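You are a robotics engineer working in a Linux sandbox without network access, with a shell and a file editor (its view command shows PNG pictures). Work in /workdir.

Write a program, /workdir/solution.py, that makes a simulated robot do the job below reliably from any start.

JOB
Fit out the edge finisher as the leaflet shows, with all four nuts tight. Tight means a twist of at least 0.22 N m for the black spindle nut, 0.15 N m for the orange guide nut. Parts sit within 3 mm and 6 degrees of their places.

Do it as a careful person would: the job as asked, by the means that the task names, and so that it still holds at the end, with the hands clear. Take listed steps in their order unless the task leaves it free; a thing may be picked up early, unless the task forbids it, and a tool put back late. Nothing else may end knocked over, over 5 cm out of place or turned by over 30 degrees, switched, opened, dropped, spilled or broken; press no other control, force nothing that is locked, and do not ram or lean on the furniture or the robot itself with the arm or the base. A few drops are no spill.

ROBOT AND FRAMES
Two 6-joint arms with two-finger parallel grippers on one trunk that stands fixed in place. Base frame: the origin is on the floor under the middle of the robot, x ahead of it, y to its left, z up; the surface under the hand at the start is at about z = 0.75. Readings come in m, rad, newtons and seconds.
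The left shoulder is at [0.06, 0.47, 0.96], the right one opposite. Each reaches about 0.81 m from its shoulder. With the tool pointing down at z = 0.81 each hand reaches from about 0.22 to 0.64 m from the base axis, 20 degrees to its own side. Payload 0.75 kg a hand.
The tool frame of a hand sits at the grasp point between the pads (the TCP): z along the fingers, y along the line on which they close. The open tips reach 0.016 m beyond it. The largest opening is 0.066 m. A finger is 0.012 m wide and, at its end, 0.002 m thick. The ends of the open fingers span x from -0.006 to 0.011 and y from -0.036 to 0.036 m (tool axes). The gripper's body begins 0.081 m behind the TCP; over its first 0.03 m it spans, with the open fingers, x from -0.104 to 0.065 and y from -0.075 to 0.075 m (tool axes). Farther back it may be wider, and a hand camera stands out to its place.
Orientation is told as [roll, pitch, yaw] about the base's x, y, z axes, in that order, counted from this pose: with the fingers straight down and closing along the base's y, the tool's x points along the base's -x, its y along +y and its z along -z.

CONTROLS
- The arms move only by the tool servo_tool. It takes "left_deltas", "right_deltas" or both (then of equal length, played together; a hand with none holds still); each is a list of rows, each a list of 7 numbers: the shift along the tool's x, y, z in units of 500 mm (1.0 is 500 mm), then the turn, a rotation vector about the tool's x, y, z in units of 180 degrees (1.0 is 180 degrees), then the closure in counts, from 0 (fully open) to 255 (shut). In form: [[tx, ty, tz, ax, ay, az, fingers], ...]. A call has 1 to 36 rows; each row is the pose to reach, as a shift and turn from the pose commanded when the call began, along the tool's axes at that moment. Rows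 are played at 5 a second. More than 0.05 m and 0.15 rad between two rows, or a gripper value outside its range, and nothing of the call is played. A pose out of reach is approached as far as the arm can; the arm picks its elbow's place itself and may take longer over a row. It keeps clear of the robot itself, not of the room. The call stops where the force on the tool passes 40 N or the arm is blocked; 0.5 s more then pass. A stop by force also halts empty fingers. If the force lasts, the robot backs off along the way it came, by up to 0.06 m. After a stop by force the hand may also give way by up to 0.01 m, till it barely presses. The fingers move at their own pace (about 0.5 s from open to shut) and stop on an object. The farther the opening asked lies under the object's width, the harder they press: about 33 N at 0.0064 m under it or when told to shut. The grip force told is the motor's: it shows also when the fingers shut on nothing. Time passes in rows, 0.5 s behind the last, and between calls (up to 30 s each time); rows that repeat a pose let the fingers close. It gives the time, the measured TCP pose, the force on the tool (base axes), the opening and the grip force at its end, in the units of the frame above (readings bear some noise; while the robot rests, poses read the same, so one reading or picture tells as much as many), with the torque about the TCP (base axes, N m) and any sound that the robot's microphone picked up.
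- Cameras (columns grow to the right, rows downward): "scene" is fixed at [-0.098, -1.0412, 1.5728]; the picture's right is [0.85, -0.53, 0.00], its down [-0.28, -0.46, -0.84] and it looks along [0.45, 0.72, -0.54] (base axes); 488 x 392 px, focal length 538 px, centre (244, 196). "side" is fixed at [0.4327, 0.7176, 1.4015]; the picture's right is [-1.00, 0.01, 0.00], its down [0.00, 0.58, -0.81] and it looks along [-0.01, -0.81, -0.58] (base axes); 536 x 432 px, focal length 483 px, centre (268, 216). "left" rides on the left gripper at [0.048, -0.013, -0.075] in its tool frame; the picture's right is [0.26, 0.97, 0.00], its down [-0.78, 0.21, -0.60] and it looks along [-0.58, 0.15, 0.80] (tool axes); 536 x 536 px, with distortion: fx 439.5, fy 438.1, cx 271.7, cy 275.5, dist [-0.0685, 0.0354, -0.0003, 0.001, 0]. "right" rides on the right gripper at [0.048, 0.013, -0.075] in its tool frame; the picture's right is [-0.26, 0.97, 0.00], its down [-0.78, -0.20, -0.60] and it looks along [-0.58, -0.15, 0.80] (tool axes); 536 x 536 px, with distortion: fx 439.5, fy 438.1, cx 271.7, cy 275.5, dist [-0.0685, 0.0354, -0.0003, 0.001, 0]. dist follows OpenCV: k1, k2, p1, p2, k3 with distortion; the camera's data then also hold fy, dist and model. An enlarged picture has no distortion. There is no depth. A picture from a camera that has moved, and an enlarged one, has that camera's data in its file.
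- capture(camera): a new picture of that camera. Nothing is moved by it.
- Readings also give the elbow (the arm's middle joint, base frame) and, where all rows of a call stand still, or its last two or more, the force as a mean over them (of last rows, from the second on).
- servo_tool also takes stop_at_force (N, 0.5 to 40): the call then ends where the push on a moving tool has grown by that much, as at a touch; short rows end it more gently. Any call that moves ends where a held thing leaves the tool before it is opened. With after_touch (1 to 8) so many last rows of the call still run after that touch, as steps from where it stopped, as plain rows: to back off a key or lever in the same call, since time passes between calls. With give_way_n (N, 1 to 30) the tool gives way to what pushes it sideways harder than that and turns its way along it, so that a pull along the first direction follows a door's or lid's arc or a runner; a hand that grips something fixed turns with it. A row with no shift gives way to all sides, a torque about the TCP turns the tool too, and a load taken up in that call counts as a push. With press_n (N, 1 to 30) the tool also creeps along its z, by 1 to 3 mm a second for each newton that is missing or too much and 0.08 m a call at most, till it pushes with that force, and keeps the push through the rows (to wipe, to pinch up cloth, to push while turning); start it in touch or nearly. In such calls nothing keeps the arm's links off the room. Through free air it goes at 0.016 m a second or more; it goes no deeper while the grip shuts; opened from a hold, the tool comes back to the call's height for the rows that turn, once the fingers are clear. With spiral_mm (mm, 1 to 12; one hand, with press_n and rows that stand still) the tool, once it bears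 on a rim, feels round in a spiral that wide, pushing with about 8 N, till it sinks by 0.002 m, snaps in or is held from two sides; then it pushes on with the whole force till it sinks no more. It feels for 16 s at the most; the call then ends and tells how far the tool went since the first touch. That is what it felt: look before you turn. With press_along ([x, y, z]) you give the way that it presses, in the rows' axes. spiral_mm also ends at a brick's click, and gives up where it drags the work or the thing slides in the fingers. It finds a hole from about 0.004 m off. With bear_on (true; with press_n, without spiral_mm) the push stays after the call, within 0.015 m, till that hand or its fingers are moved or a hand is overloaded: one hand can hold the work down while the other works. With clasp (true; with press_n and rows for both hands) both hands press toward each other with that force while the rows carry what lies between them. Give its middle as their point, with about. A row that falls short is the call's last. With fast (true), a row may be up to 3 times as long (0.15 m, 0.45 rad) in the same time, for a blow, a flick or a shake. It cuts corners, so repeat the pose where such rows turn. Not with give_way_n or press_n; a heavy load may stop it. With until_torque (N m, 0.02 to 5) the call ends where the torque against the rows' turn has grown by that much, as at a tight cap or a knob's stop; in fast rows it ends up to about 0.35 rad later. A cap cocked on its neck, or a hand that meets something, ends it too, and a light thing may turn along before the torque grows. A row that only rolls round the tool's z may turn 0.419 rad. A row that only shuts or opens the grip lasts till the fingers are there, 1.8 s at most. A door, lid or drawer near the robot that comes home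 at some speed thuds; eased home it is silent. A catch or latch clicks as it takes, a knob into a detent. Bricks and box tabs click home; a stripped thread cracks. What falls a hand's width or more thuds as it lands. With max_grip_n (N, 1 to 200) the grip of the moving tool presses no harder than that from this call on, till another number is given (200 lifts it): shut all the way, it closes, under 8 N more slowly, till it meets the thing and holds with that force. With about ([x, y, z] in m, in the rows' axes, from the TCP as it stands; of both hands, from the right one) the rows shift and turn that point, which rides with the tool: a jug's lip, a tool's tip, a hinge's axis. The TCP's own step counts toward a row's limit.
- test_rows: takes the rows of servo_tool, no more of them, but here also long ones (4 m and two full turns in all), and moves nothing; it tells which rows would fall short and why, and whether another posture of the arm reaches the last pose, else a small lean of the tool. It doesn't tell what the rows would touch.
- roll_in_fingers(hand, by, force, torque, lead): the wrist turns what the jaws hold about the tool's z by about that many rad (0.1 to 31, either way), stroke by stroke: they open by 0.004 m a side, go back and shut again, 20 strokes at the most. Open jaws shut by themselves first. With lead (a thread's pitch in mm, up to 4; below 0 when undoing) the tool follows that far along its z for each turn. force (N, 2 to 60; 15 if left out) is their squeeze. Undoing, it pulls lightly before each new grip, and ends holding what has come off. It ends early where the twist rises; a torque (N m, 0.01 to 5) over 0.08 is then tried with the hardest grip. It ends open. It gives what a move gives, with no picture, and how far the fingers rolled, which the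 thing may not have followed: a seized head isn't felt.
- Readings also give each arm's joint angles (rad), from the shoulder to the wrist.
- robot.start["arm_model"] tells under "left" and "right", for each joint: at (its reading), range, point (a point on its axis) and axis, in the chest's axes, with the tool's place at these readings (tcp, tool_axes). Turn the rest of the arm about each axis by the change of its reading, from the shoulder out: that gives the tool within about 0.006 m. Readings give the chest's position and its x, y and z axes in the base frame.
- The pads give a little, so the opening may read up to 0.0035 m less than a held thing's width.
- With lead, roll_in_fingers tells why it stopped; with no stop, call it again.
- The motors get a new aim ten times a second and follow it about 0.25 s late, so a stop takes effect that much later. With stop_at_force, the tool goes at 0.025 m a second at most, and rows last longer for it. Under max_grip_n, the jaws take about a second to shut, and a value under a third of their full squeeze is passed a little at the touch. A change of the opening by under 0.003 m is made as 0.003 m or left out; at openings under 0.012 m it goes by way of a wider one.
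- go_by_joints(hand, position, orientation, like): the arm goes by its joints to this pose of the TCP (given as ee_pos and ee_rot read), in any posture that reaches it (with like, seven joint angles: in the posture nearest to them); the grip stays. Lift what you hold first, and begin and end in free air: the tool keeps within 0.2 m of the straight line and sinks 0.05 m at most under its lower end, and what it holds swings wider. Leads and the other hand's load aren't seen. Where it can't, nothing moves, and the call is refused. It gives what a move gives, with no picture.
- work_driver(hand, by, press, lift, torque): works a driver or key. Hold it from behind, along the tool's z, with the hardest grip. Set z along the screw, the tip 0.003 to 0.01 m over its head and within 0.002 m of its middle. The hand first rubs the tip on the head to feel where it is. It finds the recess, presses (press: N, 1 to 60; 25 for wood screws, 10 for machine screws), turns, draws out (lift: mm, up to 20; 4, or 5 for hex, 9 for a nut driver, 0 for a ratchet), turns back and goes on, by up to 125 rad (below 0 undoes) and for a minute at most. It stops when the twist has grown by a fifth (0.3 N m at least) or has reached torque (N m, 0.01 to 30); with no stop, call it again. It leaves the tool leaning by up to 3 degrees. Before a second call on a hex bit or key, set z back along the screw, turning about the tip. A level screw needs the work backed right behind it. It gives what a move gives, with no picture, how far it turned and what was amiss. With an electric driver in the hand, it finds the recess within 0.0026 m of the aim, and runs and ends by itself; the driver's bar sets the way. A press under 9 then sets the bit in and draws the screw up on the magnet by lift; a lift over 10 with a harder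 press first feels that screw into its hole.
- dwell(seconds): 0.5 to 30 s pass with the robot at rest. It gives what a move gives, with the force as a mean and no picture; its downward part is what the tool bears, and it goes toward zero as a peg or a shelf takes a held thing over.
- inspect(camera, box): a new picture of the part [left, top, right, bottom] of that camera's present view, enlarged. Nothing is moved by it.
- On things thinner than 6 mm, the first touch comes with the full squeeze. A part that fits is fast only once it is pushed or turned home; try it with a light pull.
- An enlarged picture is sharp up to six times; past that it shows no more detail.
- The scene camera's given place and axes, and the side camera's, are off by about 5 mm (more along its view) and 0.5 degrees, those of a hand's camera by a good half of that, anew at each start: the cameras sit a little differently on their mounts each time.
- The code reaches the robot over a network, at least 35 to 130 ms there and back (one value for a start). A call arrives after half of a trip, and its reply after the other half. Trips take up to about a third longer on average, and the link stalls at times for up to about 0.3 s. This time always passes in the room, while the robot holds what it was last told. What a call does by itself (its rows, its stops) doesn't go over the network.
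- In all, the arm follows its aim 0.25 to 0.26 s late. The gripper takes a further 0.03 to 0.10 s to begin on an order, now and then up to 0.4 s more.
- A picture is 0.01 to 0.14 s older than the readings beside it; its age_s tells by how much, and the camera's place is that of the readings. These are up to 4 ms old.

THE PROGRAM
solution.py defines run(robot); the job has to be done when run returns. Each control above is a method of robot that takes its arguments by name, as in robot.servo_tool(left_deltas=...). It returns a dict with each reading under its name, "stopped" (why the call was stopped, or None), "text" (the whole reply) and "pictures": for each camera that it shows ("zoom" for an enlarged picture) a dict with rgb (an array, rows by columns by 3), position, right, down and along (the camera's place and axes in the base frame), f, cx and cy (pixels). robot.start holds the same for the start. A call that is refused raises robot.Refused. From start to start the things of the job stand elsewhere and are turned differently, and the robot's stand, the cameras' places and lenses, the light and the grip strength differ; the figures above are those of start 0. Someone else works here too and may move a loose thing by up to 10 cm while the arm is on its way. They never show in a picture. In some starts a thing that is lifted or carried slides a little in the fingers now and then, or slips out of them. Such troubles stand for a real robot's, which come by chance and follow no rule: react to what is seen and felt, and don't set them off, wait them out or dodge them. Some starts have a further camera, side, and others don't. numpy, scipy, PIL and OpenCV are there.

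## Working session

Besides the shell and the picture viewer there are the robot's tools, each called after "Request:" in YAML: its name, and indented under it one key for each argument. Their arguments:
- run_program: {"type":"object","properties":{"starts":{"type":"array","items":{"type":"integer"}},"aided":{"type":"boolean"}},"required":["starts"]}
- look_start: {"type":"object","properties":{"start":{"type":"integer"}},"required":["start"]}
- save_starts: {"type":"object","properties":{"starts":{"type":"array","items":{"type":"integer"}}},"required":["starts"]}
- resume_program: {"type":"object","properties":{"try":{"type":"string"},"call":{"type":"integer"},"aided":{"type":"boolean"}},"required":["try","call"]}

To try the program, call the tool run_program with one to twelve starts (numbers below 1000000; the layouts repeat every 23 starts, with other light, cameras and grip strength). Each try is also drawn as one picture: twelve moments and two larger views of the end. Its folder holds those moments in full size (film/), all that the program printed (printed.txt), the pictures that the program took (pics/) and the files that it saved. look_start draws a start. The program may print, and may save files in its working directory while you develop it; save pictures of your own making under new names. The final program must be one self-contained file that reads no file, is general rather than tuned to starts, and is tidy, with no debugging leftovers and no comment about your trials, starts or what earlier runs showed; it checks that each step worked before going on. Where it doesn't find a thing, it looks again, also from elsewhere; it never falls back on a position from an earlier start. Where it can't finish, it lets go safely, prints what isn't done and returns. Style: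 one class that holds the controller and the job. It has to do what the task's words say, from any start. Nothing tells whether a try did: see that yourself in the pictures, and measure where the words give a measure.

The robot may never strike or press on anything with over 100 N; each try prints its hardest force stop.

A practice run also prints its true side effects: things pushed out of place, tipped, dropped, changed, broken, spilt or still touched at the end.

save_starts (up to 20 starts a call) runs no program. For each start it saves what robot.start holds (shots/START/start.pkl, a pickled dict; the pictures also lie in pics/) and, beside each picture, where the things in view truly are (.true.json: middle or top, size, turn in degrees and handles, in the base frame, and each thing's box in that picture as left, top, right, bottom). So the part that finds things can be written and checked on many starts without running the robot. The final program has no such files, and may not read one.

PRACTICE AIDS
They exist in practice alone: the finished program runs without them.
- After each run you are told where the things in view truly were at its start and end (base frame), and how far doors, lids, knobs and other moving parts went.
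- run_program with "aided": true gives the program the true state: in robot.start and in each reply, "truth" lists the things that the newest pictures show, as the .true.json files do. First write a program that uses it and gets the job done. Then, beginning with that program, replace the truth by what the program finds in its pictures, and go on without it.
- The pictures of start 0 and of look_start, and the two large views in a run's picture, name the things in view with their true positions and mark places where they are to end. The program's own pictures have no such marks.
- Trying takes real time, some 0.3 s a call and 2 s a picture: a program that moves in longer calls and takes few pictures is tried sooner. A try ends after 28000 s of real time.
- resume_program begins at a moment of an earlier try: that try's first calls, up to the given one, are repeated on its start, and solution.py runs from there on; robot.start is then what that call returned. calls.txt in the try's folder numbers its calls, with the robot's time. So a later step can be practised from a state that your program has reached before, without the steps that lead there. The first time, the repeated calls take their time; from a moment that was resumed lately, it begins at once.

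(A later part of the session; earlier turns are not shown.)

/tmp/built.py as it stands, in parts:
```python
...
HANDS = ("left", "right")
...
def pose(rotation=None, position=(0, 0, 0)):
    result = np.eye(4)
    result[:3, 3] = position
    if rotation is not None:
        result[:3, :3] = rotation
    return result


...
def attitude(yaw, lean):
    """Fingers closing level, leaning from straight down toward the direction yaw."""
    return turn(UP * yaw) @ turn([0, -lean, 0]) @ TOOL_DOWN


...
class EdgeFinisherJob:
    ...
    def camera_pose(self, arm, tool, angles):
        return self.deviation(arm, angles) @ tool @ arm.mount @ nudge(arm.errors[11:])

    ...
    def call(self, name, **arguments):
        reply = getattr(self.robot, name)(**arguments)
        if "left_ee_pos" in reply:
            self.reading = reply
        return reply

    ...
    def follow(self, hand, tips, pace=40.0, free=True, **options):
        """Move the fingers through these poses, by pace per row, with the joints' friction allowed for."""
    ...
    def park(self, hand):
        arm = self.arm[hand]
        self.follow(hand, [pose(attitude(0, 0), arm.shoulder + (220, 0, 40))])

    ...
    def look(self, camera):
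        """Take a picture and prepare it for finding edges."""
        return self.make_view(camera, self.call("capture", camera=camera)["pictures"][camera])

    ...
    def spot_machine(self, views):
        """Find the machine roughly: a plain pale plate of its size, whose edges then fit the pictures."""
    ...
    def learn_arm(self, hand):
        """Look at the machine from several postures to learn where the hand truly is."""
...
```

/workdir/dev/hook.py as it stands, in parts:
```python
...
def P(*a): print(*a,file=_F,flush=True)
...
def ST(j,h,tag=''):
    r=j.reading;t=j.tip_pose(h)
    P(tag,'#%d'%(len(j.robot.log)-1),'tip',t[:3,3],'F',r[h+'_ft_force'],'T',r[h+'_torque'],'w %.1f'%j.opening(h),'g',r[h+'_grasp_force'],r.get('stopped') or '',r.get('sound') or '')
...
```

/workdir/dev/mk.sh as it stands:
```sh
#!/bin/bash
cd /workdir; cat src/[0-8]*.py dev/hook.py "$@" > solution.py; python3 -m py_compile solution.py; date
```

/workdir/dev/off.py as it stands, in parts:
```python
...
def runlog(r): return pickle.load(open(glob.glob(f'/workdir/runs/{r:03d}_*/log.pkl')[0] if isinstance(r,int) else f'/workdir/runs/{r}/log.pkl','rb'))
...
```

```bash
cd /workdir && cat runs/025_start4/o.txt | cut -c1-200
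```

```text
start Tz 0.09 roll 1.083 w 32.5 [0.1, -0.6, 6.1] -30.0  
hard Tz 0.05 roll 1.088 w 31.9 [-1.2, 1.7, -0.4] -30.0  
+0 Tz -0.08 roll 1.085 w 31.9 [7.9, -9.3, 7.5] -30.0  
+1 Tz -0.03 roll 1.073 w 31.9 [8.8, -9.7, 4.9] -31.0  
+2 Tz -0.06 roll 1.056 w 31.9 [4.8, -5.9, 0.9] -32.0  
+3 Tz -0.07 roll 1.044 w 31.9 [8.6, -9.6, 7.3] -32.0  
+4 Tz -0.15 roll 1.027 w 31.9 [9.0, -9.4, 7.9] -33.0  
+5 Tz -0.03 roll 1.011 w 31.9 [4.6, -5.8, 4.7] -34.0  
+6 Tz -0.24 roll 1.007 w 31.9 [-6.1, 5.3, -0.2] -34.0  
+7 Tz -0.21 roll 0.995 w 31.9 [-4.4, 4.5, 0.2] -35.0  
+8 Tz -0.20 roll 0.980 w 31.9 [3.8, -4.0, 1.5] -36.0  
+9 Tz -0.04 roll 0.955 w 31.9 [9.4, -9.8, 5.6] -37.0  
+10 Tz -0.09 roll 0.942 w 31.9 [5.4, -6.8, 7.8] -38.0  
+11 Tz -0.18 roll 0.932 w 31.9 [-9.1, 7.9, -2.1] -39.0  
+12 Tz -0.06 roll 0.910 w 31.9 [7.3, -6.9, 4.9] -40.0  
+13 Tz -0.02 roll 0.891 w 31.9 [7.9, -8.3, 3.9] -41.0  
+14 Tz -0.13 roll 0.888 w 31.9 [-7.3, 6.7, -3.2] -41.0  
+15 Tz -0.09 roll 0.866 w 31.9 [-6.1, 6.4, -2.4] -42.0  
+16 Tz -0.27 roll 0.857 w 31.9 [6.3, -6.6, 4.5] -43.0  
   -0 Tz -0.10 roll 0.854 w 31.9 [5.0, -6.2, 4.2] -43.0  
   -1 Tz 0.04 roll 0.853 w 31.9 [9.5, -11.5, 6.3] -43.0  
   -2 Tz 0.05 roll 0.861 w 31.9 [9.8, -11.6, 6.6] -42.0  
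   -3 Tz 0.12 roll 0.870 w 31.9 [-4.3, 2.5, 0.2] -42.0  
   -4 Tz 0.15 roll 0.872 w 31.9 [-3.6, 2.6, -0.8] -42.0  
   -5 Tz 0.24 roll 0.878 w 31.9 [6.0, -6.8, 1.6] -42.0  
   -6 Tz 0.03 roll 0.900 w 31.9 [10.2, -10.8, 7.3] -40.0  
   -7 Tz 0.05 roll 0.908 w 31.9 [-3.0, 1.1, -1.0] -40.0  
   -8 Tz 0.22 roll 0.910 w 31.9 [-1.9, 1.7, -0.3] -40.0  
   -9 Tz 0.20 roll 0.922 w 31.9 [-7.1, 7.2, -0.6] -39.0  
   -10 Tz 0.05 roll 0.945 w 31.9 [9.2, -9.2, 6.1] -38.0  
   -11 Tz 0.10 roll 0.955 w 31.9 [-7.5, 7.5, -1.8] -37.0  
   -12 Tz 0.17 roll 0.956 w 31.9 [6.0, -6.2, 1.0] -37.0  
   -13 Tz 0.05 roll 0.972 w 31.9 [10.1, -10.8, 6.8] -36.0  
+0 Tz -0.13 roll 0.974 w 31.9 [-7.9, 8.2, -1.6] -36.0  
+1 Tz -0.26 roll 0.967 w 31.9 [-8.7, 8.4, -0.2] -37.0  
+2 Tz -0.09 roll 0.944 w 31.9 [10.2, -9.9, 4.0] -38.0  
+3 Tz -0.03 roll 0.927 w 31.9 [9.4, -11.1, 7.6] -39.0  
+4 Tz -0.05 roll 0.912 w 31.9 [11.2, -13.1, 7.2] -40.0  
+5 Tz -0.22 roll 0.908 w 31.9 [-4.4, 2.1, 0.6] -40.0  
+6 Tz -0.34 roll 0.894 w 31.9 [-3.4, 1.3, 0.6] -41.0  
+7 Tz -0.32 roll 0.880 w 31.9 [-8.0, 8.0, -1.7] -41.0  
+8 Tz -0.35 roll 0.869 w 31.9 [-3.8, 3.1, -0.7] -42.0  
+9 Tz -0.02 roll 0.836 w 31.9 [6.3, -8.6, 6.0] -44.0  
+10 Tz -0.15 roll 0.829 w 31.9 [-4.2, 2.4, 0.1] -44.0  
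+11 Tz -0.38 roll 0.827 w 31.9 [-2.7, 1.2, -0.1] -44.0  
+12 Tz -0.42 roll 0.818 w 31.9 [-1.7, 0.9, -0.6] -45.0  
+13 Tz -0.44 roll 0.796 w 31.9 [-0.9, 0.9, 0.3] -46.0  
+14 Tz -0.43 roll 0.789 w 31.9 [-2.1, 0.6, 1.1] -46.0  
+15 Tz -0.30 roll 0.773 w 31.9 [6.7, -6.9, 0.0] -47.0  
+16 Tz -0.46 roll 0.759 w 31.9 [-3.7, 2.2, 0.2] -48.0  
   -0 Tz -0.40 roll 0.753 w 31.9 [-6.8, 5.6, -1.0] -48.0  
   -1 Tz -0.16 roll 0.752 w 31.9 [-1.6, 2.0, -0.8] -48.0  
   -2 Tz -0.08 roll 0.752 w 31.9 [-2.8, 1.9, 0.9] -48.0  
   -3 Tz 0.10 roll 0.752 w 31.9 [-2.8, 3.1, -0.1] -48.0  
   -4 Tz 0.07 roll 0.766 w 31.9 [-3.5, 1.0, -1.4] -47.0  
   -5 Tz 0.17 roll 0.769 w 31.9 [-2.9, 3.0, 1.2] -47.0  
   -6 Tz 0.27 roll 0.774 w 31.9 [-2.2, 2.8, -0.2] -47.0  
   -7 Tz 0.00 roll 0.797 w 31.9 [3.4, -3.3, 0.6] -46.0  
   -8 Tz 0.21 roll 0.799 w 31.9 [0.0, -0.6, 0.0] -46.0  
   -9 Tz 0.28 roll 0.802 w 31.9 [-3.6, 3.7, 0.7] -46.0  
   -10 Tz 0.27 roll 0.809 w 31.9 [-2.8, 3.1, -1.1] -45.0  
   -11 Tz 0.31 roll 0.820 w 31.9 [-7.5, 7.7, -1.2] -45.0  
   -12 Tz 0.06 roll 0.845 w 31.9 [10.7, -10.1, 7.3] -44.0  
   -13 Tz 0.02 roll 0.857 w 31.9 [-8.4, 8.0, -1.6] -43.0  
+0 Tz -0.14 roll 0.857 w 31.9 [1.9, -3.5, 0.3] -43.0  
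+1 Tz -0.26 roll 0.855 w 31.9 [3.8, -6.7, 3.9] -43.0  
+2 Tz -0.37 roll 0.846 w 31.9 [3.4, -5.0, -0.8] -43.0  
+3 Tz -0.09 roll 0.810 w 31.9 [5.2, -6.7, 2.6] -45.0  
+4 Tz -0.06 roll 0.795 w 31.9 [5.6, -7.2, 2.7] -46.0  
+5 Tz -0.07 roll 0.779 w 31.9 [2.4, -4.0, 1.5] -47.0  
+6 Tz -0.24 roll 0.777 w 31.9 [-7.2, 4.7, -1.0] -47.0  
+7 Tz -0.39 roll 0.773 w 31.9 [-6.9, 3.9, -1.0] -47.0  
+8 Tz -0.39 roll 0.758 w 31.9 [6.1, -7.1, -0.3] -48.0  
+9 Tz -0.48 roll 0.744 w 31.9 [-6.4, 5.2, -1.2] -49.0  
+10 Tz -0.53 roll 0.734 w 31.9 [2.1, -5.8, 1.3] -49.0  
+11 Tz -0.54 roll 0.727 w 31.9 [1.6, -5.4, -0.3] -49.0  
+12 Tz -0.10 roll 0.682 w 31.9 [7.8, -8.9, 3.1] -52.0  
+13 Tz -0.31 roll 0.676 w 31.9 [-0.7, -0.1, 0.4] -52.0  
+14 Tz -0.33 roll 0.667 w 31.9 [7.0, -9.4, 0.3] -52.0  
+15 Tz -0.10 roll 0.632 w 31.9 [8.0, -10.8, 2.5] -54.0  
+16 Tz -0.26 roll 0.625 w 31.9 [6.9, -9.1, 2.5] -55.0  
+17 Tz -0.43 roll 0.623 w 31.9 [2.1, -5.4, -0.5] -55.0  
+18 Tz -0.60 roll 0.618 w 31.9 [5.4, -8.4, 1.0] -55.0  
+19 Tz -0.43 roll 0.590 w 32.0 [7.4, -8.8, 2.5] -56.0  
+20 Tz -0.10 roll 0.556 w 32.0 [11.7, -13.0, 5.7] -58.0  
+21 Tz -0.25 roll 0.551 w 32.0 [5.9, -5.8, 4.2] -59.0  
+22 Tz -0.13 roll 0.529 w 32.0 [1.3, -3.6, 0.6] -60.0  
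+23 Tz -0.41 roll 0.529 w 32.0 [3.5, -6.0, 0.0] -60.0  
+24 Tz -0.56 roll 0.525 w 32.0 [2.2, -5.8, -0.4] -60.0  
+25 Tz -0.10 roll 0.480 w 32.0 [5.8, -7.3, 2.5] -63.0  
+26 Tz -0.22 roll 0.476 w 32.0 [0.2, -2.5, 0.3] -63.0  
+27 Tz -0.37 roll 0.474 w 32.0 [-1.9, -1.1, 0.3] -63.0  
+28 Tz -0.17 roll 0.437 w 32.0 [-1.6, -1.7, -3.6] -65.0  
+29 Tz -0.29 roll 0.435 w 32.0 [-2.8, 0.1, -1.0] -65.0  
+30 Tz -0.50 roll 0.433 w 32.0 [-6.6, 4.4, -1.5] -65.0  
+31 Tz -0.62 roll 0.428 w 32.0 [6.2, -9.0, 0.6] -65.0  
+32 Tz -0.61 roll 0.419 w 32.0 [-1.3, -0.7, -0.8] -65.0  
+33 Tz -0.72 roll 0.401 w 32.1 [-7.1, 4.2, -2.3] -66.0  
   -0 Tz -0.53 roll 0.398 w 32.1 [4.2, -7.3, -0.1] -66.0  
   -1 Tz -0.31 roll 0.396 w 32.1 [2.6, -5.2, 1.0] -66.0  
   -2 Tz -0.21 roll 0.396 w 32.1 [2.1, -4.8, -1.0] -66.0  
   -3 Tz -0.06 roll 0.395 w 32.1 [11.3, -15.4, 5.2] -66.0  
   -4 Tz -0.02 roll 0.395 w 32.1 [11.0, -13.0, 5.5] -66.0  
   -5 Tz 0.04 roll 0.403 w 32.1 [12.1, -13.8, 5.6] -65.0  
   -6 Tz 0.05 roll 0.413 w 32.1 [12.4, -13.8, 5.6] -65.0  
   -7 Tz 0.05 roll 0.424 w 32.1 [12.8, -14.1, 5.4] -65.0  
   -8 Tz 0.02 roll 0.435 w 32.0 [12.1, -14.2, 6.4] -64.0  
   -9 Tz 0.04 roll 0.445 w 32.0 [0.8, -1.7, -0.1] -64.0  
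   -10 Tz 0.06 roll 0.454 w 32.0 [-3.4, 2.2, -0.6] -64.0  
   -11 Tz 0.04 roll 0.462 w 32.0 [11.4, -13.8, 5.4] -64.0  
   -12 Tz 0.12 roll 0.471 w 32.0 [1.4, -2.6, -0.4] -63.0  
   -13 Tz 0.24 roll 0.479 w 31.9 [0.9, -2.4, -0.8] -63.0  
```

```bash
cd /workdir && cat > /tmp/q.py <<'E'
exec(open('/workdir/dev/off.py').read())
L=runlog(22)
ims=[r['pictures']['left']['rgb'] for n,kw,r in L if n=='capture' and kw['camera']=='left']
print(len(ims))
cv2.imwrite('v/a.png',np.vstack([np.hstack([ims[i] for i in (1,2,4)]),np.hstack([ims[i] for i in (5,7,-1)])])[...,::-1])
E
python3 /tmp/q.py; cat dev/mont.py; python3 -c "
import json;print(json.dumps(json.load(open('/workdir/shots/7/pics/000_scene.true.json')))[:1500])" ; ls shots/7 shots/7/pics
```

```text
33
import sys
from PIL import Image, ImageDraw
def mont(files,out='/workdir/v/a.png',cols=3,size=None,label=True):
    ims=[Image.open(f).convert('RGB') if isinstance(f,str) else Image.fromarray(f) for f in files]
    if size: ims=[i.resize((size,int(size*i.size[1]/i.size[0])),Image.LANCZOS) for i in ims]
    w=max(i.size[0] for i in ims);h=max(i.size[1] for i in ims)
    W=Image.new('RGB',(w*min(cols,len(ims)),h*((len(ims)+cols-1)//cols)))
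    for k,i in enumerate(ims):
        if label: ImageDraw.Draw(i).text((2,2),files[k].split('/')[-1] if isinstance(files[k],str) else str(k),fill=(0,255,0))
        W.paste(i,((k%cols)*w,(k//cols)*h))
    W.save(out)
if __name__=='__main__':
    mont(sys.argv[3:],cols=int(sys.argv[1]),size=int(sys.argv[2]) or None)
{"time_s": 0.0, "things": [{"name": "steel collar", "centre": [0.279, 0.129, 0.754], "size": [0.032, 0.032, 0.009], "yaw": -57.0, "tilt": 0, "foot_top_z": [0.75, 0.759], "box": [146, 221, 161, 233]}, {"name": "sanding drum", "centre": [0.433, 0.325, 0.771], "size": [0.043, 0.043, 0.042], "yaw": 91.0, "tilt": 0, "foot_top_z": [0.75, 0.792], "box": [188, 152, 205, 174]}, {"name": "steel collar", "centre": [0.251, 0.297, 0.754], "size": [0.032, 0.032, 0.009], "yaw": -71.0, "tilt": 0, "foot_top_z": [0.75, 0.759], "box": [122, 183, 136, 193]}, {"name": "steel collar", "centre": [0.245, -0.04, 0.754], "size": [0.032, 0.032, 0.009], "yaw": 104.0, "tilt": 0, "foot_top_z": [0.75, 0.759], "box": [144, 277, 162, 293]}, {"name": "grooved burnisher", "centre": [0.581, -0.095, 0.766], "size": [0.048, 0.048, 0.032], "yaw": -16.0, "tilt": 0, "foot_top_z": [0.75, 0.782], "box": [312, 243, 338, 271]}, {"name": "brass spacer", "centre": [0.248, -0.133, 0.756], "size": [0.022, 0.022, 0.012], "yaw": -9.0, "tilt": 0, "foot_top_z": [0.75, 0.762], "box": [158, 314, 172, 328]}, {"name": "felt buff", "centre": [0.441, -0.155, 0.759], "size": [0.054, 0.054, 0.018], "yaw": -147.0, "tilt": 0, "foot_top_z": [0.75, 0.768], "box": [257, 286, 287, 314]}, {"name": "steel collar", "centre": [0.363, -0.231, 0.754], "size": [0.032, 0.032, 0.009], "yaw": -84.0, "tilt": 0, "foot_top_z": [0.75, 0.759], "box": [237, 338, 256, 357]}, {"name": "strap guide", "centre": [0.329, -0.044, 0.756], "size": [0.22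, 0.024, 0.01
shots/7:
pics
start.pkl

shots/7/pics:
000_left.json
000_left.png
000_left.true.json
000_right.json
000_right.png
000_right.true.json
000_scene.json
000_scene.png
000_scene.true.json
000_side.json
000_side.png
000_side.true.json
```

View /workdir/v/a.png

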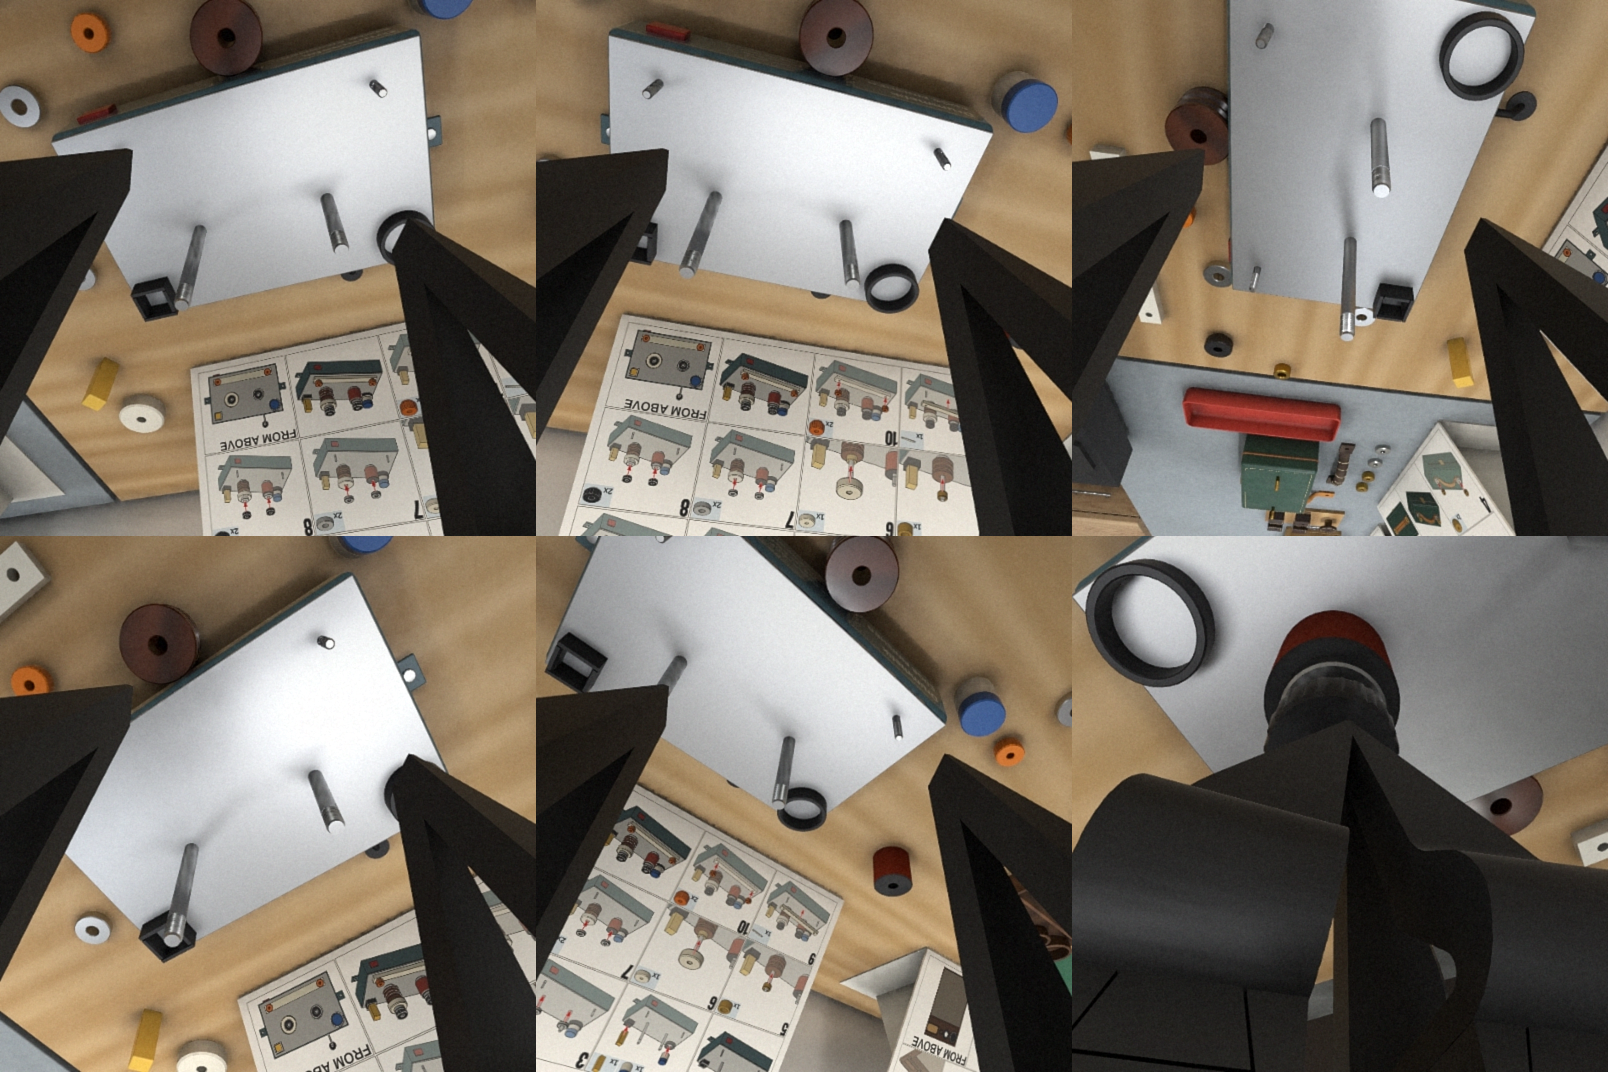

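```bash
cd /workdir && cat > dev/x8.py <<'E'
SURVEY=((300,340,0,-.3),(300,120,0,-.3),(440,130,-.3,-.1),(530,240,-1.0,.1),(520,330,0,0),(430,400,-.1,-.2))
def experiment(j,rec):
    for h in HANDS: j.park(h)
    j.machine=j.spot_machine([j.look(c) for c in rec.start['pictures'] if c not in HANDS])
    P(j.machine[:3,3],list(rec.start['pictures']))
    out=[]
    for h in HANDS:
        vs=j.learn_arm(h);s=j.arm[h].side
        for v in vs: v.tag='learn'
        for x,y,yaw,lean in SURVEY:
            j.follow(h,[pose(attitude(s*yaw,lean),(x,s*y,1035))]);r=j.reading;j.call('dwell',seconds=.5);ST(j,h,'fall short' if 'short' in r['text'] else '')
            v=j.look(h);v.tag='survey';vs.append(v)
        j.park(h);out+=vs
    P([round(s.misfit) for s in j.sightings],j.machine[:3,3])
    for v in out: v.camera=j.camera_pose(j.arm[v.hand],v.tool,v.angles);v.rgb=v.channels=None
    pickle.dump(out,open('views.pkl','wb'))
    rec.log[1:]=[(n,k,{a:b for a,b in r.items() if a!='pictures'}) for n,k,r in rec.log[1:]]
E
dev/mk.sh dev/x8.py; df -h /workdir | tail -1
```

```text
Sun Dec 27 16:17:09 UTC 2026
/dev/vda        252G  2.8G   79G   4% /
```

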